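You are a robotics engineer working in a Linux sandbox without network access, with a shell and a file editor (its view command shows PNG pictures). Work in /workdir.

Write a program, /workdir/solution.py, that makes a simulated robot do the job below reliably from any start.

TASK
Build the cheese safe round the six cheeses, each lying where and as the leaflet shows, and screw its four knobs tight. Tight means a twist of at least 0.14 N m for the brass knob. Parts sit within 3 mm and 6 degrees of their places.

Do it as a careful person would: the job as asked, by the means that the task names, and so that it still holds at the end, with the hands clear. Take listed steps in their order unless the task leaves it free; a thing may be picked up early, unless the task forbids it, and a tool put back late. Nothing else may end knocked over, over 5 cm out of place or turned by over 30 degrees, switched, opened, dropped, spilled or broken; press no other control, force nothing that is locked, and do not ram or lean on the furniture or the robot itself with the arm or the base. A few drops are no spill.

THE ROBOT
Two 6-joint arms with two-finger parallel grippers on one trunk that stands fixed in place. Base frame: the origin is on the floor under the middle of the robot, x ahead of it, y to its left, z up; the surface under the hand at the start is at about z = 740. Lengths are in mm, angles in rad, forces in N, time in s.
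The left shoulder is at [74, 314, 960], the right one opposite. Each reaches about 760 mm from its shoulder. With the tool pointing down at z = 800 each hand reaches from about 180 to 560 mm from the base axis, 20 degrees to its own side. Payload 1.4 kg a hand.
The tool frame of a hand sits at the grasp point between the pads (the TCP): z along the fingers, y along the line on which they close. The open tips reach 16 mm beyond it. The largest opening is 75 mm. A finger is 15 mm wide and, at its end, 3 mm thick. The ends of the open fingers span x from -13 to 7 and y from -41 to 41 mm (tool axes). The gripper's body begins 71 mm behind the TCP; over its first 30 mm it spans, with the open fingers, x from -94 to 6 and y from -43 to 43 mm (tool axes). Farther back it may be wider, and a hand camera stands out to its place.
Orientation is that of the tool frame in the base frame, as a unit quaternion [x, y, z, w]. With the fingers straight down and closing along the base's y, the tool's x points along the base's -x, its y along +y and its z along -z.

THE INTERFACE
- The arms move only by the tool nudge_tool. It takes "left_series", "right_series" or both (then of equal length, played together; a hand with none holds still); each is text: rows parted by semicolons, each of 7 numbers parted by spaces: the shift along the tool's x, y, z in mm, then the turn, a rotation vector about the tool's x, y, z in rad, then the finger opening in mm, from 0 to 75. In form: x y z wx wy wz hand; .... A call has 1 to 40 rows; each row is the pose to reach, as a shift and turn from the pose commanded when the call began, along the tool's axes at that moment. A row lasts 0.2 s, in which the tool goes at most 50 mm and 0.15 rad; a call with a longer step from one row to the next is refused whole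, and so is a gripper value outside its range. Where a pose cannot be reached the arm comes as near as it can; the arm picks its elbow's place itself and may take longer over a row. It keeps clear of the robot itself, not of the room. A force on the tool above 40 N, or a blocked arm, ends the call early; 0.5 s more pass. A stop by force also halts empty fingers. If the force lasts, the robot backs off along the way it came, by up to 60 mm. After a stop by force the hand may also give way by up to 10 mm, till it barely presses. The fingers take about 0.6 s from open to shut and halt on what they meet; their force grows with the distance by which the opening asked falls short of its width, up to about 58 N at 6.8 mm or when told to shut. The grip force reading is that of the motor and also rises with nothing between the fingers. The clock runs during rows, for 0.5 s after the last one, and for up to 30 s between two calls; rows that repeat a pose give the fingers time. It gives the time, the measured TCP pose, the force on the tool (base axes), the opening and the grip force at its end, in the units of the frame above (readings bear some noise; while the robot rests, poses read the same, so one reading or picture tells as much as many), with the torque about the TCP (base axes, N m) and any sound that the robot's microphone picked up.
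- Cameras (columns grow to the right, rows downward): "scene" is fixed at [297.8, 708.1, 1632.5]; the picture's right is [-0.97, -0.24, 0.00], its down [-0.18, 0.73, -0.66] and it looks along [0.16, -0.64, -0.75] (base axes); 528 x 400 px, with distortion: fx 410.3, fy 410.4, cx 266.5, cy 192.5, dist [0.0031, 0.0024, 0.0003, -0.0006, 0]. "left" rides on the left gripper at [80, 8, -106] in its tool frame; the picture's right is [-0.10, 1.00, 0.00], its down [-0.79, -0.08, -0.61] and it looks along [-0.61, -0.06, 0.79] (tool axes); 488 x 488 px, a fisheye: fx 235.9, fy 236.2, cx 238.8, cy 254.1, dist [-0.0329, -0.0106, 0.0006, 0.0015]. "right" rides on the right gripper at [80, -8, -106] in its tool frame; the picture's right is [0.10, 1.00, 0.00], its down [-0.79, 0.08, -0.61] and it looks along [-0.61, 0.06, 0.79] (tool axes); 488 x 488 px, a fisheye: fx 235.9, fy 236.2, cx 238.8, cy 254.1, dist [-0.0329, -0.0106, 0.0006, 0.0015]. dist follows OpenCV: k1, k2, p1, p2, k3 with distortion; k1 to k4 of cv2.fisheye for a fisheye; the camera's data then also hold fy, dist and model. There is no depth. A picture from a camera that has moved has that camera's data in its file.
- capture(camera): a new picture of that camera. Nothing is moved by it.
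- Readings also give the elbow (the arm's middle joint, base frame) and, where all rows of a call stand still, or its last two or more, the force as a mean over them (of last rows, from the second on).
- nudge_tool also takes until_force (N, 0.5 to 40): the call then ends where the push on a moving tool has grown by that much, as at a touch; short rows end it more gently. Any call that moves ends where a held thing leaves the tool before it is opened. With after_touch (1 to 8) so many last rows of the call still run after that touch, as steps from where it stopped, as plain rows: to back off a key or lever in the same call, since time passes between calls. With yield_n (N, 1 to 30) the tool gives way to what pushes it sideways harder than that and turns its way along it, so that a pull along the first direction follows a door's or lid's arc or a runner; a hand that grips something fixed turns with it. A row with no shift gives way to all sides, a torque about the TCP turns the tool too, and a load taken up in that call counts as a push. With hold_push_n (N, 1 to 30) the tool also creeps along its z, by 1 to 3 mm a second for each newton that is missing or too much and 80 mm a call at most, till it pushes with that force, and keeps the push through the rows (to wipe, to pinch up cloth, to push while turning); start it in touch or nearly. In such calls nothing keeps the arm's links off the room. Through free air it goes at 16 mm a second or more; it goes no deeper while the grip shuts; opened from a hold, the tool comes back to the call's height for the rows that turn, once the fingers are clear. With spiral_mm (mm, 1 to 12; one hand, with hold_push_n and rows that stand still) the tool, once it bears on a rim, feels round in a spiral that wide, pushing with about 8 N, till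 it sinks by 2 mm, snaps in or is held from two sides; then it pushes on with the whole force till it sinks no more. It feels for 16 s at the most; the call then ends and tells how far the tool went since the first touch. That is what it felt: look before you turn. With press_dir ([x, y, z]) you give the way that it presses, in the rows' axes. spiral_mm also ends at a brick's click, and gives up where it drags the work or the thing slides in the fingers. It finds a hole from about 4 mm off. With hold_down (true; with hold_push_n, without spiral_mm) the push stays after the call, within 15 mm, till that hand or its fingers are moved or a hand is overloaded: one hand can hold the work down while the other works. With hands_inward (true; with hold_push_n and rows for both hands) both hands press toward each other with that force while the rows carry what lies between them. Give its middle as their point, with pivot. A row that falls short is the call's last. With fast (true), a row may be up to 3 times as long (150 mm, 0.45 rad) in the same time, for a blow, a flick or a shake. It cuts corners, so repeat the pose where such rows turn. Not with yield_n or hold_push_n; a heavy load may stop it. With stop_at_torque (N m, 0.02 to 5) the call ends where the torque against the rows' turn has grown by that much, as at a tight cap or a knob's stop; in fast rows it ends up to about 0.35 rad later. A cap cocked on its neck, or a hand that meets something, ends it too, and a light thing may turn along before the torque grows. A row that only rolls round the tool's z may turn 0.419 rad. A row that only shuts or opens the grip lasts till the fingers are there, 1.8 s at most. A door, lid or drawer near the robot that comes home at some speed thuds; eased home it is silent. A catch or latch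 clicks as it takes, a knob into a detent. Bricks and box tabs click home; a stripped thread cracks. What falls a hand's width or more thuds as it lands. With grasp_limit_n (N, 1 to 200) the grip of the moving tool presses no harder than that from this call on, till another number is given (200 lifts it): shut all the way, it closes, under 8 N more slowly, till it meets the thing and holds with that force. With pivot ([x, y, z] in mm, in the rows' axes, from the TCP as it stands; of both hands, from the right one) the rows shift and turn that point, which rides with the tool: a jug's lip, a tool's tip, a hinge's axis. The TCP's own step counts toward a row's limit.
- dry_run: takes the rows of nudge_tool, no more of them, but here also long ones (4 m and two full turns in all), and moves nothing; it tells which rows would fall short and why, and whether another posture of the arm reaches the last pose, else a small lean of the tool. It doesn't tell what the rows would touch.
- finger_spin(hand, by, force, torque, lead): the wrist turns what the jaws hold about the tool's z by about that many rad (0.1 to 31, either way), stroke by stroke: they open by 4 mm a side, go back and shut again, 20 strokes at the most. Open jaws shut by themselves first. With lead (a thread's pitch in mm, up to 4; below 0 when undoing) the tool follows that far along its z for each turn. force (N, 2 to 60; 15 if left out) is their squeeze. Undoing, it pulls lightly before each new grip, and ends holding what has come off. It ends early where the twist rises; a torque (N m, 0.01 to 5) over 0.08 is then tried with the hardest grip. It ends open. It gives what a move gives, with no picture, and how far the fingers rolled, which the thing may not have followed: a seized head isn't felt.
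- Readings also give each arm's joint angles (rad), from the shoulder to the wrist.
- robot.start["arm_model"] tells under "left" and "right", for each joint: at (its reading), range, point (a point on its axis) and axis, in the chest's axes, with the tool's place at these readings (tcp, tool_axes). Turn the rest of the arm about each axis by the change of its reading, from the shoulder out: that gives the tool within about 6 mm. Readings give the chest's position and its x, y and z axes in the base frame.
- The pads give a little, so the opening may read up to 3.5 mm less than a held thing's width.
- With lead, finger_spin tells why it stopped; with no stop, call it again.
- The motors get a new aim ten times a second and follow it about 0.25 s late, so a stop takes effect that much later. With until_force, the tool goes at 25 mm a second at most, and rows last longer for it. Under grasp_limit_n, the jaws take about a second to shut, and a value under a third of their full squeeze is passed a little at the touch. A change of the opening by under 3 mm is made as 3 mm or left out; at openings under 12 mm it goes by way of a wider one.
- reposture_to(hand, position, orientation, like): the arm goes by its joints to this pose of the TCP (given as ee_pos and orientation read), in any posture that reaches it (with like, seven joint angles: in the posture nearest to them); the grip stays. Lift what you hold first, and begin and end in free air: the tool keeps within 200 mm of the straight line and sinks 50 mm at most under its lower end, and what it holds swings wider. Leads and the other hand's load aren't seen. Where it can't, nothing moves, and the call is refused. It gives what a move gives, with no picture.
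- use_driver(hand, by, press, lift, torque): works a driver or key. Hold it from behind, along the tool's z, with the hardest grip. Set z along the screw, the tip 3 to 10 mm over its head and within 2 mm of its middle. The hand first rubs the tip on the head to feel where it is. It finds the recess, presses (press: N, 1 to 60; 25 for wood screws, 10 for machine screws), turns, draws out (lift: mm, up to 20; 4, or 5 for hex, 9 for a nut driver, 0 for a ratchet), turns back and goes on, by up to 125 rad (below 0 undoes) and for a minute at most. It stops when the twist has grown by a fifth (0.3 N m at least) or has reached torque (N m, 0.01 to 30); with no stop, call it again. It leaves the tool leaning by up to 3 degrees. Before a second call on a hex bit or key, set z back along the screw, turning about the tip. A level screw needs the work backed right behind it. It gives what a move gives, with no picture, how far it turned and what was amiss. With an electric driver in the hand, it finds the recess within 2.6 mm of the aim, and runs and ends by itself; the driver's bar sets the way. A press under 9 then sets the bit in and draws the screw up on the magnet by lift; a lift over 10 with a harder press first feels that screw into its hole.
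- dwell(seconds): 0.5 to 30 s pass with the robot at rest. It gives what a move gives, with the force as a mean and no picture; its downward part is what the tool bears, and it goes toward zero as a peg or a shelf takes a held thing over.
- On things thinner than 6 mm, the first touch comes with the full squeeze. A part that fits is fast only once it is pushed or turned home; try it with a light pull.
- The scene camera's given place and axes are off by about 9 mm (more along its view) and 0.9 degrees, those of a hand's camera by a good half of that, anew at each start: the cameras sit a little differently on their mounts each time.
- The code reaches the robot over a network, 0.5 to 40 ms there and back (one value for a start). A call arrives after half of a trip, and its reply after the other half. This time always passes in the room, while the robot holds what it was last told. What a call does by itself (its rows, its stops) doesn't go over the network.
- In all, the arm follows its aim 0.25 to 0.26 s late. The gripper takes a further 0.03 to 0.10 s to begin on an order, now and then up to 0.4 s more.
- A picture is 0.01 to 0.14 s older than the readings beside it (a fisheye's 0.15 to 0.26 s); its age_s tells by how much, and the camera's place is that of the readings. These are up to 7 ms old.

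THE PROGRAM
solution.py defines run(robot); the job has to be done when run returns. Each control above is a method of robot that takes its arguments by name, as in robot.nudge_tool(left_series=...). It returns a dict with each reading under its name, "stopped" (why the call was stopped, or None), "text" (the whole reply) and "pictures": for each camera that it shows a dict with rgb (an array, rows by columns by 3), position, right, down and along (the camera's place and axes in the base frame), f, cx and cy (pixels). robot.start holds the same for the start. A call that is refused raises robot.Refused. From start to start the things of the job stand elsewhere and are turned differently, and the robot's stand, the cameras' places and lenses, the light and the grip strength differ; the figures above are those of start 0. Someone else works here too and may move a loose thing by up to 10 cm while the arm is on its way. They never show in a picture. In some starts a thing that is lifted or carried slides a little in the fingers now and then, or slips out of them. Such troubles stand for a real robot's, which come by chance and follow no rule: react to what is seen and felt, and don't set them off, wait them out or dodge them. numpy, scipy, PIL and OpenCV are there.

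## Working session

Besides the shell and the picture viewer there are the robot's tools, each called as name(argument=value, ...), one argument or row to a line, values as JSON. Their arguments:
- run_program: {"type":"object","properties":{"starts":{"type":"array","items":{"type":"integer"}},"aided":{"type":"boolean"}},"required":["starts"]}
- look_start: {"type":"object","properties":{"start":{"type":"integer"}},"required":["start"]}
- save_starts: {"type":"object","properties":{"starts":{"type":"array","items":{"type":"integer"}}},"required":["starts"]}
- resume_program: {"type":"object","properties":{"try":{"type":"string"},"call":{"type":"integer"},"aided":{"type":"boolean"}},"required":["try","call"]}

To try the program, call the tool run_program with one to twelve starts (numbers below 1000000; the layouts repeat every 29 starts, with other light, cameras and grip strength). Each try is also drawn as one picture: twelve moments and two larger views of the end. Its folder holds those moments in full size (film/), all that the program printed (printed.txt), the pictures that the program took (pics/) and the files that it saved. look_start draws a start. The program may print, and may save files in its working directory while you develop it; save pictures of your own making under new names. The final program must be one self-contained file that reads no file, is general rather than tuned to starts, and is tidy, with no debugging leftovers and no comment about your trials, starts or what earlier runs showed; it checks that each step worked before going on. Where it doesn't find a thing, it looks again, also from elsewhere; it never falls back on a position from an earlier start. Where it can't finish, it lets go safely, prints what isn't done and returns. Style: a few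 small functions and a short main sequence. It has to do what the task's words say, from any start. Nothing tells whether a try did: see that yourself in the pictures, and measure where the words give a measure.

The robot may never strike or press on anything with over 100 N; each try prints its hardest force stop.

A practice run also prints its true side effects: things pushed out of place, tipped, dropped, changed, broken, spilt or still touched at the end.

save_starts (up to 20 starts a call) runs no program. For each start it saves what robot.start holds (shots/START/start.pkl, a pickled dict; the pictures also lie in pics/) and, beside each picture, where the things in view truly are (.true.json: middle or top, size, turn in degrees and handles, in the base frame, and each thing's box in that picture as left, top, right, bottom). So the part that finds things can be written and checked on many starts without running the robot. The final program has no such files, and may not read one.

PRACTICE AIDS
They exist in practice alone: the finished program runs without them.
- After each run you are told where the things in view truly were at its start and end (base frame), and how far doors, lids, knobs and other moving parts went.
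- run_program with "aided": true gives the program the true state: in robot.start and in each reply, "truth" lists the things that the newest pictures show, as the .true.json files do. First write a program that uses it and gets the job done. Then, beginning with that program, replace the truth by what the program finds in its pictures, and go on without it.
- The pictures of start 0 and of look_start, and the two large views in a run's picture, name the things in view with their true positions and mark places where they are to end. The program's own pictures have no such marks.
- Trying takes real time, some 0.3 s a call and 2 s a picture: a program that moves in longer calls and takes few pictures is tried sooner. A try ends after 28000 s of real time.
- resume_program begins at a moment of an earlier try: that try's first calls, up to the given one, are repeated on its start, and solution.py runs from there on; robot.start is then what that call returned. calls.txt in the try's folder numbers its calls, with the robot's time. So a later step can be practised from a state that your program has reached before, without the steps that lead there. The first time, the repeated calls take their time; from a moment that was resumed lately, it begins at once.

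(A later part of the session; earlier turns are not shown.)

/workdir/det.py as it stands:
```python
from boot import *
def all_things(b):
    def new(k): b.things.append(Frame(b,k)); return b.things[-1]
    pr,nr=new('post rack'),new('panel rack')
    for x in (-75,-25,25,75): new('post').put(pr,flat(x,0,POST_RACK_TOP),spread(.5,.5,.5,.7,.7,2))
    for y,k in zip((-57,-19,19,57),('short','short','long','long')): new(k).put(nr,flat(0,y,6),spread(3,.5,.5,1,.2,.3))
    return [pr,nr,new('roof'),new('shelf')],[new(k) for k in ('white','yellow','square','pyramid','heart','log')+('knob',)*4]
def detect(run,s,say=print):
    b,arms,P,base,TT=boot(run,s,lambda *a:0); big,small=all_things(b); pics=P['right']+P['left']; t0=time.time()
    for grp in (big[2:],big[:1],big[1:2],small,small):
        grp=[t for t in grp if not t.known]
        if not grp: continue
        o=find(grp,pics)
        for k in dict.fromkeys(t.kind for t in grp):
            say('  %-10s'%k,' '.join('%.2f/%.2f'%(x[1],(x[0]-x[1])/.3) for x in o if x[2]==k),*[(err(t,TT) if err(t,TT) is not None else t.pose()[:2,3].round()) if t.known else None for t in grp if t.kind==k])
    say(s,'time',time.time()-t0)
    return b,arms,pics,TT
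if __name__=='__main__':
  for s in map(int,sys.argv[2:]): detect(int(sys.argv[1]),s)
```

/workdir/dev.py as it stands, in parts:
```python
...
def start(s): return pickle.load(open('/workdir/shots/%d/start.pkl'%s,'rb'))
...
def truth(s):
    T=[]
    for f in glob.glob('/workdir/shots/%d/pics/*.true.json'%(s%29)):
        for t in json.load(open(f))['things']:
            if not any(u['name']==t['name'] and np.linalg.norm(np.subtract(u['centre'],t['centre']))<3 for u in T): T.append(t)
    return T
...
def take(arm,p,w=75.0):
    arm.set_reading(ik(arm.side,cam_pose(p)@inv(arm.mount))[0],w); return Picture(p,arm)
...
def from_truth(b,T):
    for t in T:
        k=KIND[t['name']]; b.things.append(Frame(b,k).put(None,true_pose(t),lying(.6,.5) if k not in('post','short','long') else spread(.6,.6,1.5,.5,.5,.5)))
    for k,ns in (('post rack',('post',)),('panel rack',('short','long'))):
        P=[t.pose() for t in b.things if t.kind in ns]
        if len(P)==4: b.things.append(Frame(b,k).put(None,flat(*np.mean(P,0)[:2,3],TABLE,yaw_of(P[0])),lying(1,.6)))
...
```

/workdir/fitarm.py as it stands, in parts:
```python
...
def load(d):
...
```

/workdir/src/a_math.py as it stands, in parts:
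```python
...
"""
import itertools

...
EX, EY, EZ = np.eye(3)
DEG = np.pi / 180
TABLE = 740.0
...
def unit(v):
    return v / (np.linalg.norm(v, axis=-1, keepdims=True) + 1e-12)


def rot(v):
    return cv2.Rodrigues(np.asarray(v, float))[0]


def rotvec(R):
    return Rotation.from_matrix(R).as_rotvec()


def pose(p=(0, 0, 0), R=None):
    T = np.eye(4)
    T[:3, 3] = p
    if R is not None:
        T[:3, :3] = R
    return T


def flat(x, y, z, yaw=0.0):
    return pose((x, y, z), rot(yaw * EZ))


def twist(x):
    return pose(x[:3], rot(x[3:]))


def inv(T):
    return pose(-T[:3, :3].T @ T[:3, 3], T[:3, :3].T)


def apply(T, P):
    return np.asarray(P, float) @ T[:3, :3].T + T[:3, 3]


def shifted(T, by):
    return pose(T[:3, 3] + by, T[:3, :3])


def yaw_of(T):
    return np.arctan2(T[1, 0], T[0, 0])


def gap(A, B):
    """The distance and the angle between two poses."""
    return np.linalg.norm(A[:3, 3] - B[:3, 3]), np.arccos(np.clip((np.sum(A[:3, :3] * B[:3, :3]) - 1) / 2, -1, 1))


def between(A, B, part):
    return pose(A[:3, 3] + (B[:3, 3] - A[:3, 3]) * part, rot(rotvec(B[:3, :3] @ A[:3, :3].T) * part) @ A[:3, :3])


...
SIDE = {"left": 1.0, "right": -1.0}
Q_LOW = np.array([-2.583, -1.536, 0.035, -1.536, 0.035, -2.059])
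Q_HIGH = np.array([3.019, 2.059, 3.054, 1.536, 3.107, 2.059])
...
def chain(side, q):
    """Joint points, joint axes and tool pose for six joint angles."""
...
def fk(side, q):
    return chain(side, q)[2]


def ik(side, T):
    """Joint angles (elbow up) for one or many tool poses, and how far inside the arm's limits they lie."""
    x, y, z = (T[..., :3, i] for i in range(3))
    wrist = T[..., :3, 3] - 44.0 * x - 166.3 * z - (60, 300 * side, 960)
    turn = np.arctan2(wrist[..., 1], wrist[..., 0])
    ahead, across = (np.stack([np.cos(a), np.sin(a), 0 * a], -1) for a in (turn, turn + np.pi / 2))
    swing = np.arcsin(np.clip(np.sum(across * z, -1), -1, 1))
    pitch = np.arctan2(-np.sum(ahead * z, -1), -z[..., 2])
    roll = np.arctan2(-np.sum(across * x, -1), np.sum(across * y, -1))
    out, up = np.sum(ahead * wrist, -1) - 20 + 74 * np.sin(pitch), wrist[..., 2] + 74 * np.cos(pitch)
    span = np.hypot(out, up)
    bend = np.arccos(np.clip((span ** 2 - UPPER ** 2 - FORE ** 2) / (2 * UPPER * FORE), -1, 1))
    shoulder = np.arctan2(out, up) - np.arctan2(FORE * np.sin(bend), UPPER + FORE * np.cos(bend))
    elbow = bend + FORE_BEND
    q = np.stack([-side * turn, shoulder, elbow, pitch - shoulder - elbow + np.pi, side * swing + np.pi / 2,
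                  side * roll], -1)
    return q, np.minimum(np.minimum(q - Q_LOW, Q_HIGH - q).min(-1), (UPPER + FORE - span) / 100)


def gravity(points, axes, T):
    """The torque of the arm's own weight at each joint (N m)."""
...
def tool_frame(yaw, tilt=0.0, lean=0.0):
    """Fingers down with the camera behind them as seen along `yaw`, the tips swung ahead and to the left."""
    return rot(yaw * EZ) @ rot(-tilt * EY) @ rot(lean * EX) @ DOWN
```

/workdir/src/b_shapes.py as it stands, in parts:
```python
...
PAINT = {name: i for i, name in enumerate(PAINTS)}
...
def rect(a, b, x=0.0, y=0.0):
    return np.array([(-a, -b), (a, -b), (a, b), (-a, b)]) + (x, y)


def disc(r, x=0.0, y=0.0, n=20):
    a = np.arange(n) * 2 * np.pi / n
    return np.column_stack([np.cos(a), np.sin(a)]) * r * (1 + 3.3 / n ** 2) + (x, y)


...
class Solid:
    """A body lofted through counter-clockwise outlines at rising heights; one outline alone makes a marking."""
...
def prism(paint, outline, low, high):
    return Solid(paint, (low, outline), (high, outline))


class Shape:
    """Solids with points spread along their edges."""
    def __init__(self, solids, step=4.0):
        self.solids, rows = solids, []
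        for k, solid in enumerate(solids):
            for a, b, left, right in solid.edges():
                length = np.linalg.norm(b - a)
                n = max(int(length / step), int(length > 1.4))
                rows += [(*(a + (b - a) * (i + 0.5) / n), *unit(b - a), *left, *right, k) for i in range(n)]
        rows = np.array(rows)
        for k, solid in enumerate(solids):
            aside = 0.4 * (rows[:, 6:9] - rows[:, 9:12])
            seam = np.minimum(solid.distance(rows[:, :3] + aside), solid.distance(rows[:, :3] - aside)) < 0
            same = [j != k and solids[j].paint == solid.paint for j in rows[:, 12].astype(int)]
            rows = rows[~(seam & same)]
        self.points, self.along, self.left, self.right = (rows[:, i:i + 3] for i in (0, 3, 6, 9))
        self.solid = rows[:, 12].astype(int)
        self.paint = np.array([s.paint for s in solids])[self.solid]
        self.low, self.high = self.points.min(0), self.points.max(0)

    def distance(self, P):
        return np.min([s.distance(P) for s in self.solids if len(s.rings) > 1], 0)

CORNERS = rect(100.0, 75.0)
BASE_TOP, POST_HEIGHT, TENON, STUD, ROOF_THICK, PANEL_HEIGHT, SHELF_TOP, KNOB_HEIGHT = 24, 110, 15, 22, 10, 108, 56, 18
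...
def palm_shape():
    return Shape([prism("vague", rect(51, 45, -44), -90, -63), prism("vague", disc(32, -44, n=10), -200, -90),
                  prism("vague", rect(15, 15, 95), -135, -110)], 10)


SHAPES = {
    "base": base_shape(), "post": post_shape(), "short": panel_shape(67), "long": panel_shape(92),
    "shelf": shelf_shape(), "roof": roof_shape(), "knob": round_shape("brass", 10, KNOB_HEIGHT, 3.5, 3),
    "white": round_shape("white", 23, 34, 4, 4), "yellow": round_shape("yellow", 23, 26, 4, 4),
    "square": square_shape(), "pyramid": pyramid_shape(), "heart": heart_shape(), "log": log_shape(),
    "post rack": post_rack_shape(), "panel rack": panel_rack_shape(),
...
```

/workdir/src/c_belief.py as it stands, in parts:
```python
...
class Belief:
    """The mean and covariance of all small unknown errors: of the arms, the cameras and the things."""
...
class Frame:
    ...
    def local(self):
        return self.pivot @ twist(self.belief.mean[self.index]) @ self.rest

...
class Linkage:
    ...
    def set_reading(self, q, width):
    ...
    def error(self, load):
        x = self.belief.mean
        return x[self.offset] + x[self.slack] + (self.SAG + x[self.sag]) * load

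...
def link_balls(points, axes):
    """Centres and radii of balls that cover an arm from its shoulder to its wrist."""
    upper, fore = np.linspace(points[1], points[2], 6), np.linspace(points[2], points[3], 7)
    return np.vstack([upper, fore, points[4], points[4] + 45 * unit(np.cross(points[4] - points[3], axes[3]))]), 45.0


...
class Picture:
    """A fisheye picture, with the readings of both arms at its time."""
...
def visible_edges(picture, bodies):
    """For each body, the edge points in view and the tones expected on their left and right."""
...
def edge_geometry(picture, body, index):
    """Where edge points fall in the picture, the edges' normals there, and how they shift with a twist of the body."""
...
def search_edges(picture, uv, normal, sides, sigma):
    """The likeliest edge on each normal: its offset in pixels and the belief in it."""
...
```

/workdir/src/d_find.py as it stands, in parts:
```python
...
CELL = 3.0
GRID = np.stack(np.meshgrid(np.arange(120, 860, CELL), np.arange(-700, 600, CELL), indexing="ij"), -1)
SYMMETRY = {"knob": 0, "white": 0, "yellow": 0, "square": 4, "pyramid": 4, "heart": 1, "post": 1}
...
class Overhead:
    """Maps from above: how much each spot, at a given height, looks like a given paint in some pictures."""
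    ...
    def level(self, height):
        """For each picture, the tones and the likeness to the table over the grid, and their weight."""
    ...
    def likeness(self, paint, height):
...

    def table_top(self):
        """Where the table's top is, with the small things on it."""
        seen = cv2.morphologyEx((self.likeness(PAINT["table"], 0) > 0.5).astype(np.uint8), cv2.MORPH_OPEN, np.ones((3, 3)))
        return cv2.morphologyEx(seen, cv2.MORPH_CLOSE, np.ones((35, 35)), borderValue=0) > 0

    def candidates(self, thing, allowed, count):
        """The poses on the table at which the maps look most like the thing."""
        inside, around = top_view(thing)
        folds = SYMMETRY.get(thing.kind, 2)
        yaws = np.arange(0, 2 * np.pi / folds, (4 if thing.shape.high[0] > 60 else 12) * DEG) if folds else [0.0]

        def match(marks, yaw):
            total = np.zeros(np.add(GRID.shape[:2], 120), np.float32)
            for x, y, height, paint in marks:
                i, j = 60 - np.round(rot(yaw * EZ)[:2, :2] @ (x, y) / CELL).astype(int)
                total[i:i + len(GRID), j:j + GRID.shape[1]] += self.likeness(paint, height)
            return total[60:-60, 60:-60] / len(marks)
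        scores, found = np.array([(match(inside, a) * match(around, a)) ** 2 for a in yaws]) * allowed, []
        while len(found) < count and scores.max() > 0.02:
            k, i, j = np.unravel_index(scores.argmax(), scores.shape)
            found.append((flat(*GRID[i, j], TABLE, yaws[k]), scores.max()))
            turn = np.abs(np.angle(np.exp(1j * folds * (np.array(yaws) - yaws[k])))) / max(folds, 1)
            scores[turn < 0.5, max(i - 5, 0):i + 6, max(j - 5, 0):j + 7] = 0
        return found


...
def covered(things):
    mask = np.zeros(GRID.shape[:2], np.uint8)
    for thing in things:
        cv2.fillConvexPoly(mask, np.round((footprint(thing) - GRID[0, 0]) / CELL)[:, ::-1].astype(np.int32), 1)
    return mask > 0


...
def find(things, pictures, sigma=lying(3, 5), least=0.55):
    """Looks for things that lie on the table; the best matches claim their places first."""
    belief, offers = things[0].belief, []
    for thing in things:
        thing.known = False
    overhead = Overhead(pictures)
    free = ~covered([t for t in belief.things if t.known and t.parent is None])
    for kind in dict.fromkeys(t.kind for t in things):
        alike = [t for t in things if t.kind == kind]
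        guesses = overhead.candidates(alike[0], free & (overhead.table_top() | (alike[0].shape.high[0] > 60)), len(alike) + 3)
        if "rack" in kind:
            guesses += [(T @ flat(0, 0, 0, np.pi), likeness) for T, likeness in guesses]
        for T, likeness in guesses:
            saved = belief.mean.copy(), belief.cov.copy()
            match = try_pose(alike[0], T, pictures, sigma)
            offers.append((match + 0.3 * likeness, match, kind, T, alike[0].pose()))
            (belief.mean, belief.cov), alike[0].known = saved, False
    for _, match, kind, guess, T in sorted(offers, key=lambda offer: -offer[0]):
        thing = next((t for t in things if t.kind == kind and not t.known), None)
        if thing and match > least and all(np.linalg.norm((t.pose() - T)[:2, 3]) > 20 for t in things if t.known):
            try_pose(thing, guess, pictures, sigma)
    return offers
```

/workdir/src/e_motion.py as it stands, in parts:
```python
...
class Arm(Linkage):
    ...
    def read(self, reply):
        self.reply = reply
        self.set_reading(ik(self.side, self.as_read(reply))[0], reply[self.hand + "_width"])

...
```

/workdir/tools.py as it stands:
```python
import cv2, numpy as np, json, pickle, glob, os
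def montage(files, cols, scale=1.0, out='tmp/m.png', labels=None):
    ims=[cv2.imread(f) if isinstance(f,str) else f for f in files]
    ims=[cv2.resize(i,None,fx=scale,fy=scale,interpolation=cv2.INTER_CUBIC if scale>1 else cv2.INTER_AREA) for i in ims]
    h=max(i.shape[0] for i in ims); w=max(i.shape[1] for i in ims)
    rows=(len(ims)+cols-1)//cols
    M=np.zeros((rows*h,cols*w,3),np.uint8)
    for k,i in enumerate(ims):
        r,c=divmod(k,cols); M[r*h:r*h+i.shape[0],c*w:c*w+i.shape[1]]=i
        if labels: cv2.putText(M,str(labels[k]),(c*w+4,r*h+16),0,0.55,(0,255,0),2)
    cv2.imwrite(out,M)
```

View /workdir/tmp/m.png

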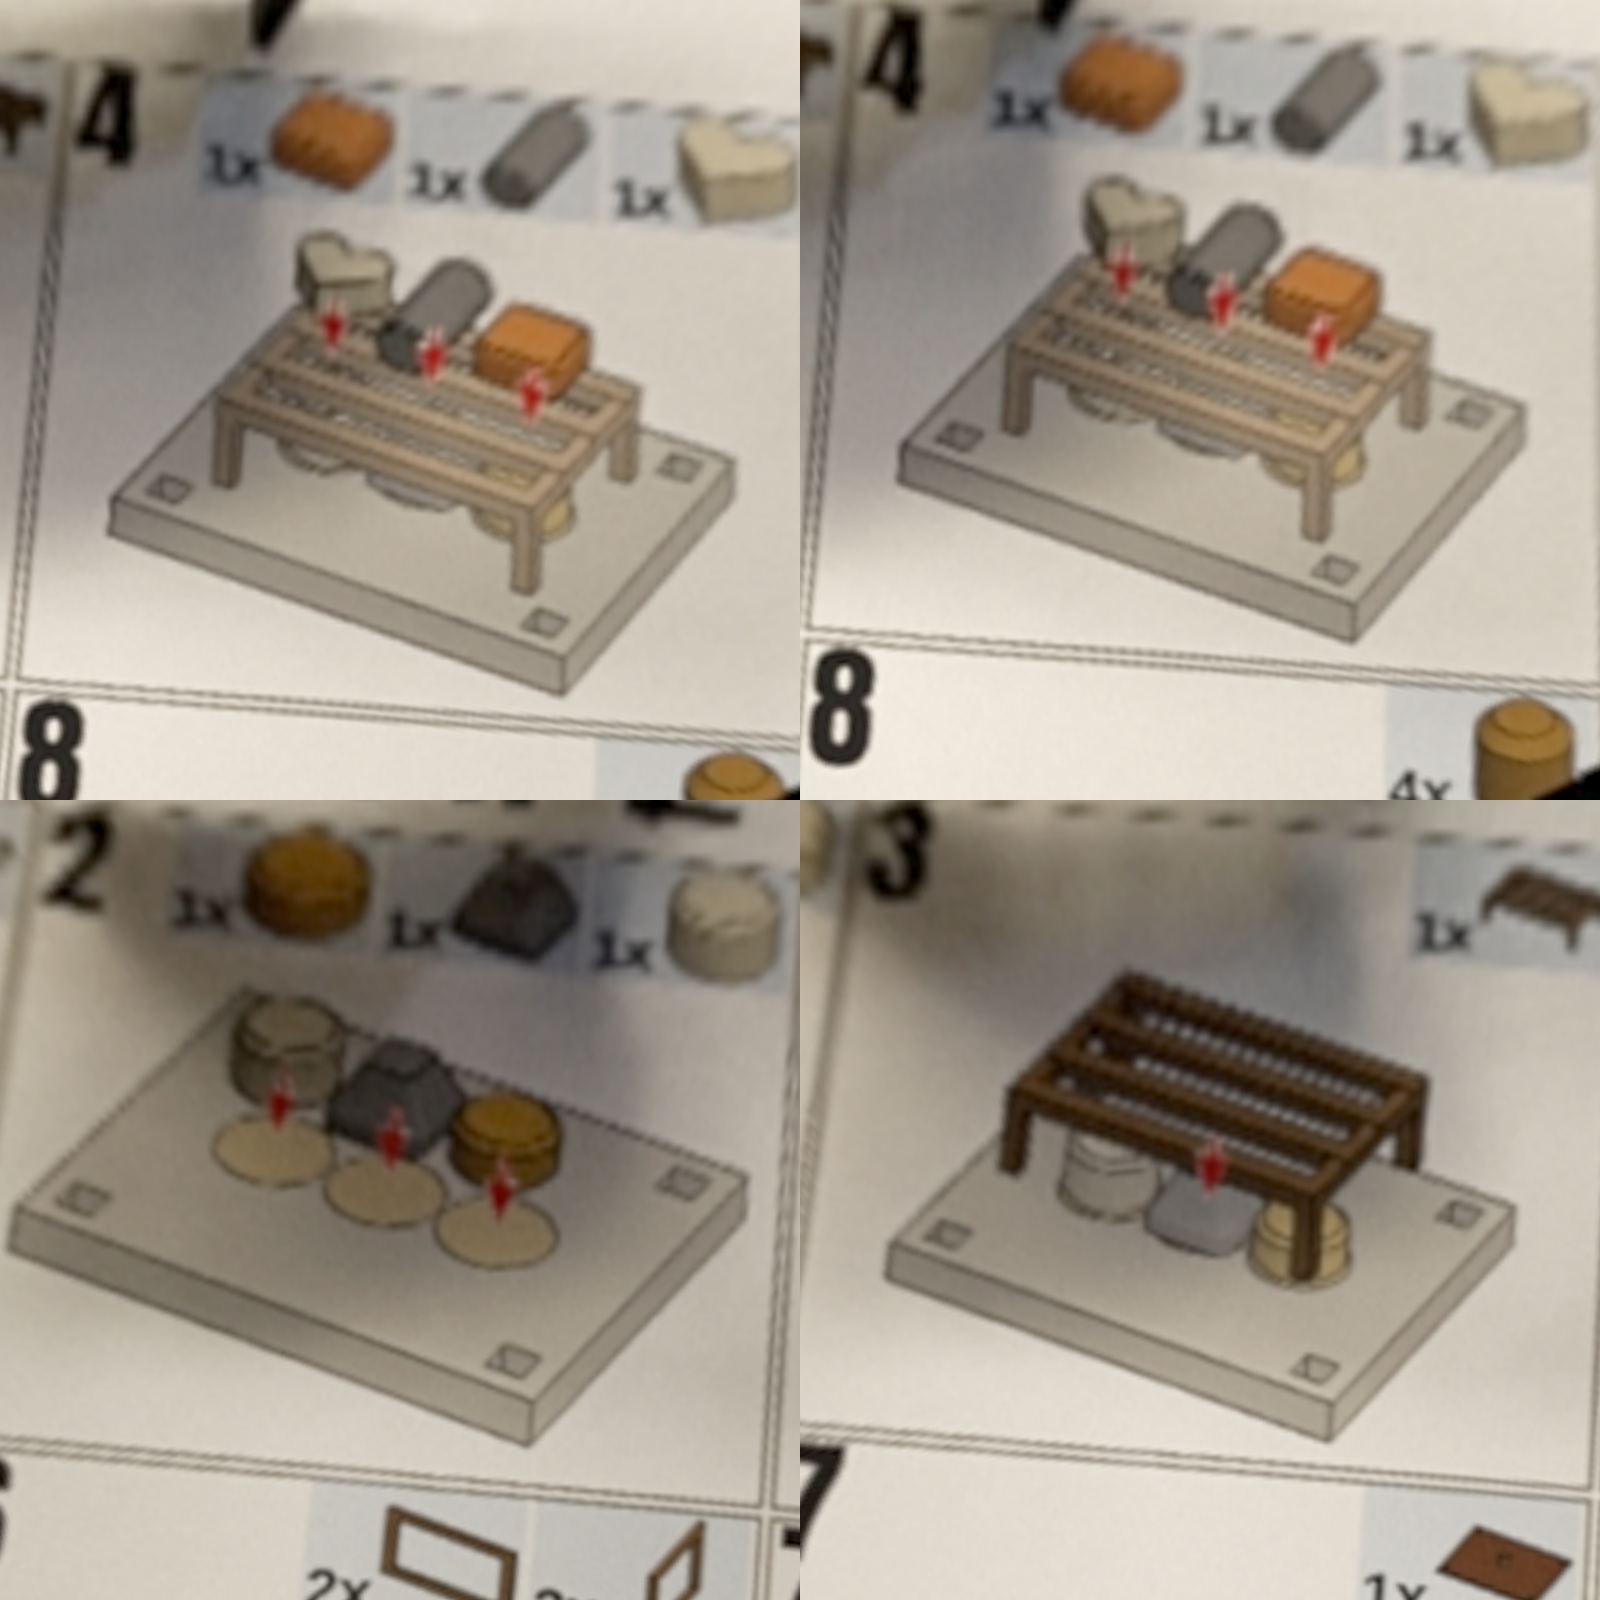

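```bash
cd /workdir && export OMP_NUM_THREADS=1 && python - <<'E'
import re
s=open('src/a_math.py').read()
s=s.replace('''def ik(side, T):
    """Joint angles (elbow up) for one or many tool poses, and how far inside the arm's limits they lie."""''','''def ik(side, T, error=0.0):
    """Joint angles (elbow up) for one or many tool poses, and how far inside the arm's limits they lie."""''')
s=s.replace('''                  side * roll], -1)
''','''                  side * roll], -1) - error
''')
s=s.replace('''def shifted(T, by):
    return pose(T[:3, 3] + by, T[:3, :3])''','''def shifted(T, by):
    T = T.copy()
    T[..., :3, 3] += by
    return T''')
open('src/a_math.py','w').write(s)
E
cat > src/f_plan.py <<'E'


# ---------------------------------------------------------------- grasps

Grasps = namedtuple("Grasps", "pick held width cost")  # tool poses in the thing's frame, as taken and once lifted


def pinch(point, yaw, tilt, lean=0.0):
    """The tool pose that puts the pads' ends round a point."""
    return pose(point, tool_frame(yaw * DEG, tilt * DEG, lean * DEG)) @ pose(-10 * EZ)


def side_grasps(height, sides, tilts=range(-10, 61, 10), skews=(0,)):
    """Grasps across upright sides, each given as (yaw, width, x, y). A skewed grasp turns the thing as it shuts."""
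    for (yaw, width, x, y), half_turn, tilt, skew in itertools.product(sides, (0, 180), tilts, skews):
        point = (x, y, max(height, 3.5 + 6 * np.cos(tilt * DEG) + 6.5 * abs(np.sin(tilt * DEG))))
        yield (pinch(point, yaw + half_turn + skew, tilt), pinch(point, yaw + half_turn, tilt),
               width * (1 + abs(skew) / 75), ((tilt - 15) / 30) ** 2 + abs(skew) / 4)


def round_grasps(height, width):
    return side_grasps(height, [(yaw, width, 0, 0) for yaw in range(0, 180, 15)])


def log_grasps():
    for yaw, tilt, lean in itertools.product((90, 270), range(-10, 61, 10), range(-30, 31, 15)):
        tool = pose((0, 0, 15), rot(lean * DEG * EY)) @ pinch((0, 0, 0), yaw, tilt)
        yield tool, tool, 32, ((tilt - 15) / 30) ** 2 + (lean / 15) ** 2


def panel_grasps():
    """Pinches on the top bar. One that leans lets the panel swing into line with the pads as it leaves its slot."""
    for yaw, tilt, lean in itertools.product((0, 180), range(-20, 61, 10), range(-50, 51, 5)):
        held = pinch((0, 0, PANEL_HEIGHT - 8), yaw, tilt)
        swing = pose((0, 0, PANEL_HEIGHT - 3), rot(lean * DEG * EX)) @ pose((0, 0, 3 - PANEL_HEIGHT))
        yield swing @ held, held, 8 + abs(lean) / 12, ((tilt - 15) / 30) ** 2 + (lean / 25) ** 2


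GRASPS = {kind: Grasps(*map(np.array, zip(*grasps))) for kind, grasps in {
    "white": round_grasps(13, 46), "yellow": round_grasps(11, 46), "knob": round_grasps(9, 20),
    "roof": round_grasps(21, 23), "log": log_grasps(), "short": panel_grasps(), "long": panel_grasps(),
    "square": side_grasps(10, [(0, 46, 0, 0), (90, 46, 0, 0)], skews=(0, -20, 20)),
    "pyramid": side_grasps(9, [(0, 46, 0, 0), (90, 46, 0, 0)], skews=(0, -20, 20)),
    "heart": side_grasps(10, [(90, 50, 0, 8)], skews=(0, -20, 20)),
    "shelf": side_grasps(SHELF_TOP - 8, [(0, 49, 0, 0)]),
    "post": side_grasps(POST_HEIGHT - 28, [(0, 26, 0, 0), (90, 26, 0, 0)], range(-20, 61, 10))}.items()}
E
sed -i 's/^import itertools/import itertools\nfrom collections import namedtuple/' src/a_math.py
cat > study.py <<'E'
from dev import *
POSTS=[flat(*c,BASE_TOP,k*np.pi/2) for k,c in enumerate(CORNERS)]
PAN={'long':[flat(0,y,BASE_TOP) for y in(-75,75)],'short':[flat(x,0,BASE_TOP,np.pi/2) for x in(-100,100)]}
def cost(side,T,rise):
    m=np.minimum(ik(side,T)[1],ik(side,shifted(T,rise*EZ))[1]); return np.where(m>.05,.15/np.maximum(m,.01),np.inf)
H=flat(0,0,0,np.pi)
for s in range(29):
    b=Belief(); TT=truth(s); from_truth(b,TT); g=lambda k:[t for t in b.things if t.kind==k]
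    if not g('post rack') or not g('panel rack'): print(s,'-'); continue
    front=min(t['centre'][0] for t in TT)-45; y0=yaw_of(g('base')[0].pose())
    S=np.array([flat(x,y,TABLE,y0+a*DEG) for x in range(260,560,15) for y in range(-220,120,15) for a in range(-45,46,15)])
    ring=np.vstack([np.linspace(p,q,12) for p,q in zip(rect(120,95),np.roll(rect(120,95),1,0))]); ring=np.column_stack([ring,np.full(len(ring),10)])
    P=np.einsum('sij,nj->sni',S[:,:3,:3],ring)+S[:,None,:3,3]
    ok=P[...,0].min(1)>front
    for t in b.things:
        if t.kind in('post rack','panel rack','shelf','roof'):
            L=apply(inv(t.pose()),P); ok&=(np.maximum(np.abs(L[...,0])-t.shape.high[0],np.abs(L[...,1])-t.shape.high[1]).min(1)>20)
    S=S[ok]; C=[]
    G=GRASPS['post']; pk=np.array([cost(1,t.pose()@G.pick,25)+G.cost for t in g('post')])
    pl=np.array([cost(1,(S@p)[:,None]@G.held,25) for p in POSTS])
    M=(pk[:,None,None]+pl[None]).min(-1)
    perms=list(itertools.permutations(range(4))); A=np.array([[M[i,j] for j,i in enumerate(p)] for p in perms]); C+=list(A[A.sum(1).argmin(0),:,np.arange(len(S))].T)
    for k in PAN:
        G=GRASPS[k]; pk=np.array([cost(1,t.pose()@G.pick,20)+G.cost for t in g(k)])
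        pl=np.array([np.minimum(cost(1,(S@p)[:,None]@G.held,118),cost(1,(S@p@H)[:,None]@G.held,118)) for p in PAN[k]])
        M=(pk[:,None,None]+pl[None]).min(-1); C+=list(np.where(M[0,0]+M[1,1]<M[1,0]+M[0,1],[M[0,0],M[1,1]],[M[1,0],M[0,1]]))
    C=np.array(C); i=np.minimum(C,30).sum(0).argmin()
    print(s,'front',front,'n',np.isfinite(C.sum(0)).sum(),S[i][:2,3],round((yaw_of(S[i])-y0+np.pi)%(2*np.pi)/DEG-180),'R%d'%np.hypot(*(S[i][:2,3]-(60,300))),C[:,i].round(1))
E
time python study.py
```

```text
0 front 337.0 n 2 [485. -10.] 15 R526 [1.1 0.6 0.6 3.5 3.  5.2 4.1 1.5]
1 front 227.0 n 50 [350. -25.] 0 R435 [0.5 1.  0.4 1.2 3.4 3.1 1.8 1.6]
2 front 196.0 n 34 [305. -10.] 0 R395 [0.5 0.4 0.8 0.5 0.6 0.9 0.6 1.4]
3 front 296.0 n 13 [410. -25.] 0 R477 [0.7 0.5 1.8 0.6 4.3 5.8 2.  3.1]
4 front 181.0 n 75 [290. -40.] 15 R410 [0.6 0.4 0.8 0.4 0.6 0.9 0.7 2.3]
5 front 248.0 n 146 [380. 110.] 0 R372 [0.5 0.5 0.4 0.6 2.1 1.6 1.3 1. ]
6 front 262.0 n 30 [395.  20.] -15 R436 [0.5 0.5 0.4 1.1 3.3 2.7 3.2 1.6]
7 front 252.0 n 41 [380. -10.] 15 R445 [0.5 0.6 0.4 1.3 4.8 3.6 2.9 1.7]
8 front 188.0 n 37 [290. -25.] 0 R398 [0.6 0.4 0.7 0.4 0.8 1.2 0.7 1.9]
9 front 284.0 n 0 [ 380. -175.] 0 R572 [1.7 1.8 inf 1.1 4.6 5.4 2.4 inf]
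10 front 309.0 n 12 [425.   5.] 0 R469 [1.3 0.7 0.5 0.4 4.2 1.8 1.5 0.8]
11 front 216.0 n 133 [320.  65.] 0 R350 [0.5 0.4 0.5 0.4 0.8 1.2 0.7 1. ]
12 front 312.0 n 3 [440. -25.] -15 R500 [0.5 2.3 1.2 0.4 2.6 1.9 0.9 3.9]
13 front 272.0 n 21 [410.   5.] 0 R457 [0.6 0.5 0.4 1.3 1.4 2.1 2.7 0.8]
14 front 141.0 n 71 [260. -40.] 0 R394 [0.5 0.5 0.7 0.4 0.7 1.  0.7 1.3]
15 front 234.0 n 48 [335. -25.] 0 R425 [0.6 0.4 1.  0.4 1.2 1.8 0.8 1.7]
16 front 294.0 n 23 [425.  35.] -15 R451 [0.7 0.5 0.4 1.4 1.  1.  4.  0.7]
17 front 223.0 n 73 [335.  80.] 0 R352 [0.5 0.4 0.4 0.5 0.9 1.5 0.7 0.9]
18 front 326.0 n 15 [455.  80.] 15 R452 [0.6 1.1 0.4 1.2 4.2 3.3 5.3 2.2]
19 front 173.0 n 67 [320. -25.] -15 R416 [0.5 0.4 0.4 0.9 1.  1.  1.5 0.7]
20 front 290.0 n 10 [395. -55.] 0 R488 [0.6 0.6 2.3 0.7 2.5 3.9 1.4 3.1]
21 front 271.0 n 3 [410. -55.] 0 R498 [0.7 0.9 0.6 2.1 4.5 6.1 2.9 2.2]
22 front 175.0 n 52 [320. -55.] -15 R440 [1.1 0.4 1.3 0.4 2.4 1.6 1.3 0.7]
23 front 329.0 n 0 [ 440. -130.] 15 R573 [1.  1.9 inf 1.  3.9 4.8 2.1 inf]
24 front 273.0 n 147 [380. 110.] 0 R372 [0.5 0.5 0.5 0.4 1.9 2.3 1.2 0.8]
25 front 235.0 n 0 [365. -25.] 15 R445 [1.2 0.4 0.6 0.5 1.4 1.6 inf 0.8]
26 front 247.0 n 66 [380.  35.] 0 R415 [0.4 0.9 0.5 0.5 1.5 0.9 0.6 1.4]
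27 front 204.0 n 20 [335. -10.] 0 R414 [0.5 0.5 0.4 0.9 2.  1.7 1.4 0.8]
28 front 394.0 n 1 [515.  20.] 15 R534 [0.6 1.  3.8 0.9 3.7 5.2 1.3 4.2]
real	0m31.102s
user	0m28.467s
sys	0m2.540s
```

```bash
cd /workdir && export OMP_NUM_THREADS=1 && cat > src/e_motion.py <<'E'


# ---------------------------------------------------------------- moving the arms

class Trouble(Exception):
    """A step did not go as planned."""


def eased(n):
    t = np.arange(1, n + 1) / n
    return t - np.sin(2 * np.pi * t) / (4 * np.pi)


def play(moves, rest=1, **options):
    """Sends a row for each commanded pose of one or both arms; tells whether all rows ran."""
    moves = {arm: np.array([*aims] + [aims[-1]] * rest) for arm, aims in moves.items()}
    first = next(iter(moves))
    for k in range(0, len(moves[first]), 40):
        for arm, aims in moves.items():
            rows = np.round([(*D[:3, 3], *rotvec(D[:3, :3]), arm.opening) for D in inv(arm.aim) @ aims[k:k + 40]], 5)
            options[arm.hand + "_series"] = "; ".join(" ".join("%.5f" % v for v in row) for row in rows)
            arm.aim = arm.aim @ twist(rows[-1, :6])
        reply = first.robot.nudge_tool(**options)
        for arm in first.belief.arms:
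            arm.read(reply)
        if reply["stopped"] or "out of reach" in reply["text"]:
            for arm in moves:
                arm.aim = fk(arm.side, arm.q)
            return False
    return True


class Arm(Linkage):
    """One arm. Poses given to it are true poses in the room; `aim` is the command, in the terms of its readings."""

    def __init__(self, robot, belief, hand):
        self.robot, self.hand, self.side, self.opening, self.held = robot, hand, SIDE[hand], 75.0, None
        self.aim = self.as_read(robot.start)
        mount = inv(self.aim) @ self.camera_of(robot.start["pictures"][hand])
        super().__init__(belief, self.side, ik(self.side, self.aim)[0], mount)

    @staticmethod
    def camera_of(data):
        return pose(data["position"], np.column_stack([data["right"], data["down"], data["along"]]))

    def as_read(self, reply):
        return pose(reply[self.hand + "_ee_pos"], fk(self.side, np.delete(reply[self.hand + "_joint angles"], 2))[:3, :3])

    def read(self, reply):
        self.set_reading(ik(self.side, self.as_read(reply))[0], reply[self.hand + "_width"])

    def reach(self, T):
        """How far inside the arm's limits one or many poses lie."""
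        return ik(self.side, inv(self.foot.pose()) @ T, self.belief.mean[self.offset])[1]

    def joints_for(self, T):
        q = ik(self.side, inv(self.foot.pose()) @ T)[0]
        return q - self.error(gravity(*chain(self.side, q)))

    def pose_at(self, q):
        return self.foot.pose() @ fk(self.side, q + self.error(self.load))

    def aim_for(self, T):
        return fk(self.side, self.joints_for(T))

    def lag(self):
        """How far the tool trails its command."""
        return self.aim[:3, 3] - fk(self.side, self.q)[:3, 3]

    def follow(self, path):
        """Goes smoothly along a path of closely spaced joint angles."""
        poses = [fk(self.side, q) for q in path]
        steps = np.column_stack([[*map(gap, poses, poses[1:])], np.abs(np.diff(path, axis=0))]) / ((45,) + (0.14,) * 7)
        rows = np.cumsum([0, *steps.max(1)])
        times = eased(int(1.5 * rows[-1]) + 2) * rows[-1]
        return play({self: [fk(self.side, q) for q in np.transpose([np.interp(times, rows, v) for v in path.T])]})

    def glide(self, aim, step=12.0, **options):
        """Changes the command along a straight line, by about `step` mm a row."""
        d, a = gap(self.aim, aim)
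        return play({self: [between(self.aim, aim, t) for t in eased(int(max(d / step, a / 0.08)) + 2)]}, **options)

    def line(self, T, step=12.0, **options):
        return self.glide(self.aim_for(T), step, **options)

    def nudge(self, shift, turn=(0, 0, 0), step=12.0, **options):
        """Changes the command by a shift and a turn in the room's axes."""
        return self.glide(pose(self.aim[:3, 3] + shift, rot(turn) @ self.aim[:3, :3]), step, **options)

    def miss(self, T):
        """The shift and the turn that would bring the tool to a pose."""
        here = self.pose()
        return T[:3, 3] - here[:3, 3], rotvec(T[:3, :3] @ here[:3, :3].T)

    def settle(self, T, tolerance=0.8, tries=3):
        for _ in range(tries):
            shift, turn = self.miss(T)
            if np.hypot(np.linalg.norm(shift), 70 * np.linalg.norm(turn)) < tolerance:
                break
            self.nudge(0.7 * shift, 0.7 * turn)

    def open(self, width):
        self.opening = float(np.clip(width, 0, 75))
        play({self: [self.aim]}, rest=0)

    def grip(self, force):
        self.opening = 0.0
        play({self: [self.aim]}, rest=1, grasp_limit_n=force)

    def look(self):
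        data = self.robot.capture(camera=self.hand)["pictures"][self.hand]
        self.set_reading(ik(self.side, self.camera_of(data) @ inv(self.mount))[0], self.width)
        return Picture(data, self)
E
python - <<'E'
s=open('/workdir/src/b_shapes.py').read()
s=s.replace('''        self.low, self.high = self.points.min(0), self.points.max(0)
''','''        self.low, self.high = self.points.min(0), self.points.max(0)
        cloud = np.vstack([s.rings.reshape(-1, 3) for s in solids] + [self.points])
        self.cloud = cloud[np.unique(cloud // 5, axis=0, return_index=True)[1]]
''')
s=s.replace('''    return Shape([prism("vague", rect(51, 45, -44), -90, -63), prism("vague", disc(32, -44, n=10), -200, -90),
                  prism("vague", rect(15, 15, 95), -135, -110)], 10)''','''    return Shape([prism("vague", rect(51, 45, -44), -90, -63), prism("vague", disc(32, -44, n=10), -200, -90),
                  prism("vague", rect(15, 15, 95), -135, -110), prism("vague", rect(47, 5, 35), -140, -120)]
                 + [Solid("vague", (-62.5, rect(51, y, -44))) for y in (10, 28)], 6)''')
open('/workdir/src/b_shapes.py','w').write(s)
s=open('/workdir/src/d_find.py').read()
s=s.replace('np.arange(120, 860, CELL), np.arange(-700, 600, CELL)','np.arange(90, 880, CELL), np.arange(-760, 690, CELL)')
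s=s.rstrip('\n')+'\n'
open('/workdir/src/d_find.py','w').write(s)
E
python -c "
from dev import *
for k,v in SHAPES.items(): print(k,len(v.points),len(v.cloud))
"
cat > z.py <<'E'
from det import *
ims=[]
for s in (0,9,14,17):
    b,arms,pics,TT=detect(17,s,lambda *a:0)
    O=Overhead(pics); m=O.table_top(); l=O.likeness(PAINT['table'],0); w=sum(x[2] for x in O.level(0))
    im=np.dstack([l*255,m*100+covered([t for t in b.things if t.known])*150,(w<.02)*200]).astype(np.uint8)
    ims.append(im[::-1,::-1]); print(s,[t.kind for t in b.things if not t.known])
    pickle.dump((m,l,w),open('tmp/mask%d.pkl'%s,'wb'))
montage(ims,2,1.7)
E
python z.py
```

```text
base 492 484
post 416 262
short 484 340
long 604 420
shelf 836 771
roof 564 452
knob 200 68
white 360 168
yellow 320 136
square 352 116
pyramid 372 120
heart 256 121
log 440 250
post rack 268 244
panel rack 504 508
finger+ 557 184
finger- 557 180
palm 499 475
0 []
9 []
14 ['log', 'knob']
17 []
```

View /workdir/tmp/m.png

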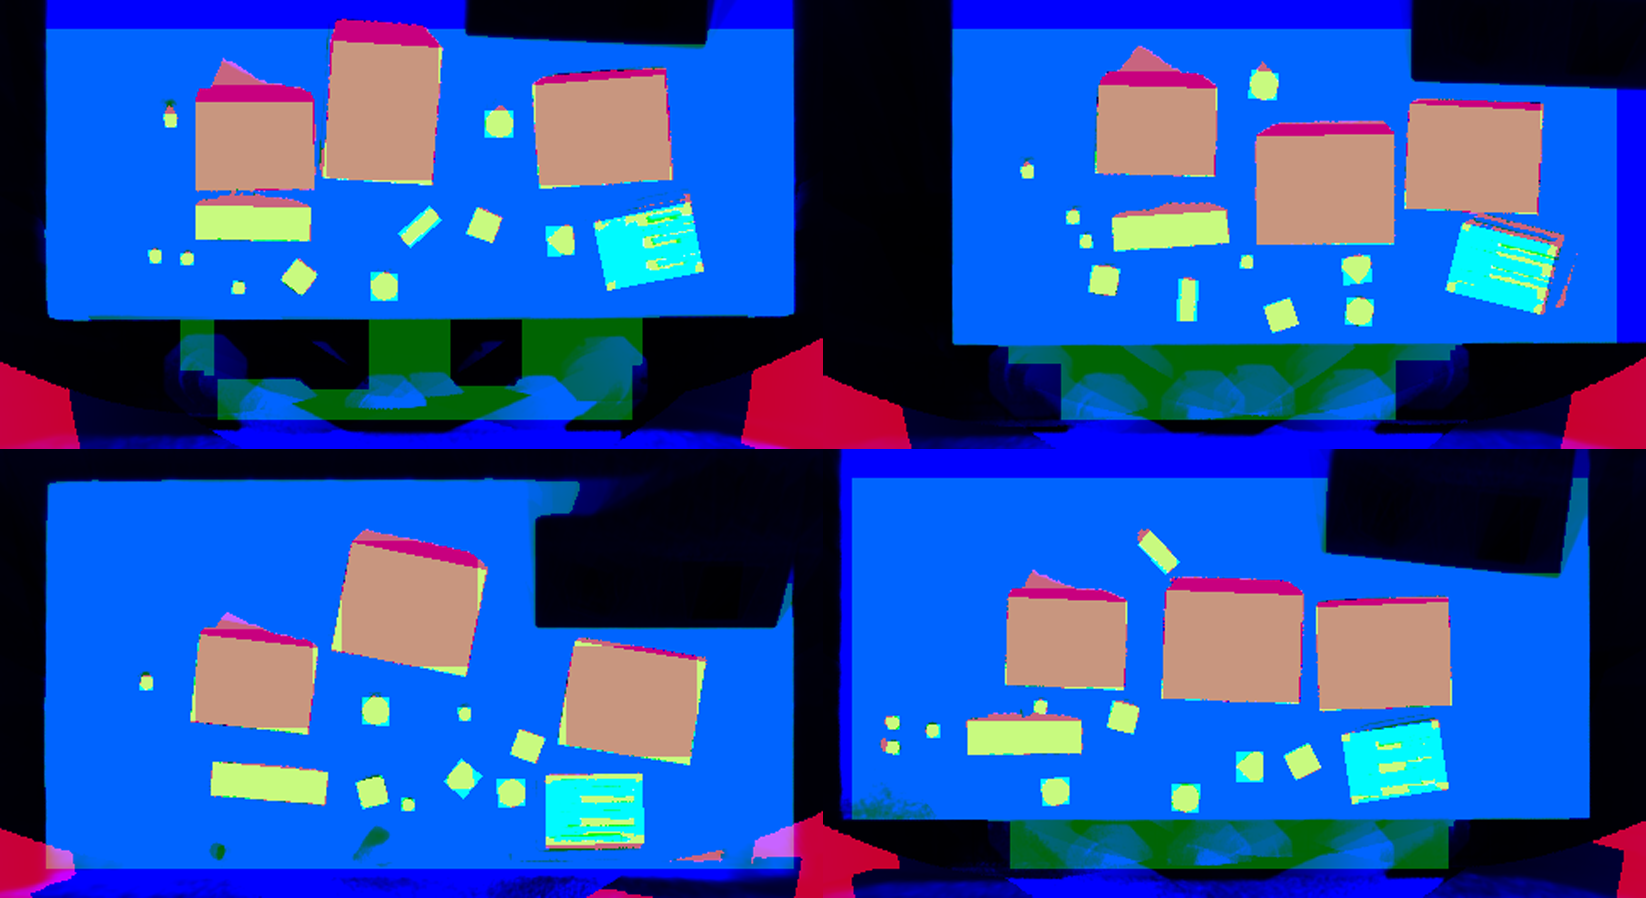

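```bash
cd /workdir && export OMP_NUM_THREADS=1 && python - <<'E'
s=open('src/d_find.py').read()
a=s.index('    def table_top(self):'); b=s.index('    def candidates(')
s=s[:a]+'''    def table_top(self, things):
        """Where the table's top is, with all that lies on it."""
        seen = cv2.morphologyEx(np.uint8(self.likeness(PAINT["table"], 0) > 0.5), cv2.MORPH_OPEN, np.ones((3, 3)))
        _, labels, stats, _ = cv2.connectedComponentsWithStats(seen)
        top = np.pad(np.uint8((labels == 1 + stats[1:, -1].argmax()) | covered(things)), 20)
        return cv2.morphologyEx(top, cv2.MORPH_CLOSE, np.ones((35, 35)))[20:-20, 20:-20] > 0

'''+s[b:]
s=s.replace('''    free = ~covered([t for t in belief.things if t.known and t.parent is None])
''','''    others = [t for t in belief.things if t.known and t.parent is None]
''')
s=s.replace('''        guesses = overhead.candidates(alike[0], free & (overhead.table_top() | (alike[0].shape.high[0] > 60)), len(alike) + 3)
''','''        free = ~covered(others) & (overhead.table_top(others) | (alike[0].shape.high[0] > 60))
        guesses = overhead.candidates(alike[0], free, len(alike) + 3)
''')
open('src/d_find.py','w').write(s)
E
cat >> src/f_plan.py <<'E'


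def wall_grasps():
    """Pinches on the base's walls, with one finger in a socket."""
    for (x, y), yaw, tilt in itertools.product(CORNERS, range(0, 360, 90), range(10, 51, 5)):
        out = np.sign((x, y)) * 14.25 * ((1, 0) if yaw % 180 else (0, 1))
        tool = pinch((x + out[0], y + out[1], BASE_TOP + 3), yaw, tilt) @ pose((1, 0, -1))
        yield tool, tool, 11.5, ((tilt - 25) / 20) ** 2


GRASPS["base"] = Grasps(*map(np.array, zip(*wall_grasps())))


# ---------------------------------------------------------------- room to move

MARGINS = (1, 2, 4, 7, 12, 20)
FINGER_GAP = 5.0


class Terrain:
    """Height maps, a cell to the mm, of all that stands in the room; each is widened by one of the margins."""

    def __init__(self, fixed, things):
        top = fixed.copy()
        solids = [apply(t.pose(), s.rings.reshape(-1, 3)) for t in things for s in t.shape.solids if len(s.rings) > 1]
        for P in sorted(solids, key=lambda P: P[:, 2].max()):
            cv2.fillConvexPoly(top, cv2.convexHull(np.int32(P[:, 1::-1] - GRID[0, 0, ::-1] + 0.5)), P[:, 2].max())
        self.maps = [cv2.dilate(top, cv2.getStructuringElement(cv2.MORPH_ELLIPSE, (2 * m + 1,) * 2)) for m in MARGINS]

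    def clearance(self, P, drop=0.0):
        """The widest margin that each cloud of points keeps, if they all sank by `drop`."""
        i, j = (np.clip(P[..., k] - GRID[0, 0, k] + 0.5, 0, self.maps[0].shape[k] - 1).astype(int) for k in (0, 1))
        return np.take((0, *MARGINS), sum((top[i, j] < P[..., 2] - drop).all(-1) for top in self.maps))


def placed(cloud, poses):
    return cloud @ np.swapaxes(poses[..., :3, :3], -1, -2) + poses[..., None, :3, 3]


def hand_cloud(opening):
    """Points on the hand for one or many openings."""
    clouds = [SHAPES[kind].cloud for kind in ("finger+", "finger-", "palm")]
    side = np.repeat([0.5, -0.5, 0], [len(c) for c in clouds])
    return np.vstack(clouds) + np.multiply.outer(opening, side)[..., None] * EY


HAND_SAG = np.clip(0.06 * np.linalg.norm(hand_cloud(0) - 16 * EZ, axis=1), 0.5, 8)


def above(tools, by):
    """Poses drawn back from grasps: upward, and a little along the fingers."""
    return shifted(tools, by * unit(EZ - 0.8 * tools[..., :3, 2]))


def awkwardness(arm, tools, opening, rise, terrain=None):
    """A cost for each tool pose that grows near the arm's limits and near obstacles; infinite where it won't do."""
    margin = np.min([arm.reach(T) for T in (tools, shifted(tools, rise * EZ), above(tools, 35))], 0)
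    cost = np.where(margin > 0.05, 0.15 / np.maximum(margin, 0.05), np.inf)
    if terrain:
        fits = np.isfinite(cost)
        cloud = hand_cloud(np.broadcast_to(opening, cost.shape)[fits])
        room = np.min([terrain.clearance(placed(cloud, T), HAND_SAG) for T in (tools[fits], above(tools[fits], 20))], 0)
        cost[fits] += np.where(room > 0, 8 / np.maximum(room, 1), np.inf)
    return cost


def arm_balls(arm, q):
    """Centres of balls of 50 mm radius that cover an arm and its hand."""
    points, axes, T = chain(arm.side, q + arm.error(arm.load))
    hand = [(-44, 0, -125), (-44, 0, -75), (-10, 0, -30), (25, 0, -125), (85, 0, -120)]
    return apply(arm.foot.pose(), np.vstack([link_balls(points, axes)[0], apply(T, hand)]))


def path_room(arm, path, terrain):
    """The least clearance along a path, as a share of what is wanted there; less is wanted near its ends."""
    tools, cloud = np.array([arm.pose_at(q) for q in path]), hand_cloud(max(arm.width, arm.opening))
    if arm.held:
        cloud = np.vstack([cloud, apply(arm.held.local(), arm.held.shape.cloud)])
    P = placed(cloud, tools)
    wanted = 0.12 * np.minimum(*(np.linalg.norm(P - end, axis=2).max(1) for end in P[[0, -1]]))
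    share = terrain.clearance(P, np.minimum(wanted, 15)[:, None]) / np.clip(wanted, 0.1, 12)
    for other in arm.belief.arms:
        if other is not arm:
            mine = np.concatenate([P[:, ::8], [arm_balls(arm, q) for q in path]], 1)
            apart = np.linalg.norm(mine[:, :, None] - arm_balls(other, other.q), axis=3).min(2) - 50
            apart[:, P[:, ::8].shape[1]:] -= 50
            share = np.minimum(share, apart.min(1) / np.clip(wanted, 0.1, 25))
    return share[wanted > 1.5].min(initial=1)


def route(arm, goal, terrain):
    """A smooth path in joint space to a pose; it rises over what is in the way."""
    ends, rng = np.array([ik(arm.side, arm.aim)[0], arm.joints_for(goal)]), np.random.default_rng(0)
    t, best = np.linspace(0, 1, 41)[:, None], (0, None)
    blend = np.array([1, 5, 10, 10, 5, 1]) * t ** np.arange(6) * (1 - t) ** np.arange(5, -1, -1)
    for n in range(80):
        vias = []
        for q in ends:
            T, rise = fk(arm.side, q), min(25 * n, 260) * rng.uniform(0.2, 1)
            inward = unit(((60, 300 * arm.side, 0) - T[:3, 3]) * (1, 1, 0)) * rng.uniform(-0.1, 0.7)
            via = ik(arm.side, shifted(T, rise * (EZ + inward)))[0]
            vias += [np.clip(via, Q_LOW + (0, 0, 0.35, 0, 0, 0), Q_HIGH - 0.03)] * 2
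        path = blend @ [ends[0], *vias, ends[1]]
        best = max(best, (path_room(arm, path, terrain), path), key=lambda option: option[0])
        if best[0] > 0.95 - n / 100:
            return best[1]
    raise Trouble("no free path for the %s arm" % arm.hand)
E
cat > src/x_log.py <<'E'


import pickle, time, os, io, json
class Spy:
    def __init__(s, robot, n=0): s.r, s.start, s.Refused, s.log, s.n = robot, robot.start, robot.Refused, [robot.start], n
    def __getattr__(s, name):
        def call(**kw):
            s.n += 1
            r = getattr(s.r, name)(**kw); k = dict(r, call=name, args=kw, n=s.n)
            k.pop("pictures", None); k.pop("truth", None)
            if "t" in r: Spy.t = r["t"]
            if r.get("stopped") or "out of reach" in r.get("text", ""): note("!!", r.get("stopped"), r["text"][:300])
            s.log.append(k); s.last = r; return r
        return call
Spy.t, Spy.robot = 0, None
T0 = time.time()
np.set_printoptions(precision=2, suppress=True, linewidth=200)
def note(*a):
    with open("notes.txt", "a") as f:
        print("[%4d %5.0f]" % (Spy.robot.n, Spy.t), *[round(float(x), 2) if isinstance(x, (float, np.floating)) else x for x in a], file=f)
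class Dump(pickle.Pickler):
    def persistent_id(s, o):
        if isinstance(o, Spy): return "robot"
        if isinstance(o, Shape): return "shape:" + next(k for k, v in SHAPES.items() if v is o)
        if isinstance(o, type) and globals().get(o.__name__) is o and o.__module__ == Spy.__module__: return "class:" + o.__name__
class Load(pickle.Unpickler):
    def persistent_load(s, k):
        return Spy.robot if k == "robot" else SHAPES[k[6:]] if k.startswith("shape:") else globals()[k[6:]]
def checkpoint(job, name):
    import gzip
    with gzip.open("ck_%s.pkl" % name, "wb", 1) as f: Dump(f).dump((Spy.robot.n, job))
    note("CHECKPOINT", name)
def restore(path):
    import gzip
    n, job = Load(gzip.open(path, "rb")).load()
    if Spy.robot: Spy.robot.n = n
    return job
def snap(picture, bodies):
    """keeps the belief at a picture for later drawing"""
    os.makedirs("snaps", exist_ok=True)
    rows = []
    for b, (i, s) in visible_edges(picture, bodies).items():
        uv, nrm, J = edge_geometry(picture, b, i); o, w = search_edges(picture, uv, nrm, s, np.full(len(i), .7))
        rows.append((b.kind, uv.astype(np.float32), w.astype(np.float16)))
    pickle.dump((picture.arm.hand, rows), open("snaps/%03d.pkl" % Spy.robot.n, "wb"))
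E
head -12 runs/017_start0/calls.txt | cut -c1-150; ls runs/017_start0/pics | head -12
```

```text
1 2.4 s nudge_tool
2 4.7 s nudge_tool
3 5.7 s nudge_tool
4 5.7 s capture
5 8.7 s nudge_tool
6 9.6 s nudge_tool
7 9.7 s capture
8 13.6 s nudge_tool
9 14.6 s nudge_tool
10 14.6 s capture
11 17.6 s nudge_tool
12 18.5 s nudge_tool
000_left.json
000_left.png
000_right.json
000_right.png
000_scene.json
000_scene.png
005_right.json
005_right.png
008_right.json
008_right.png
012_right.json
012_right.png
```

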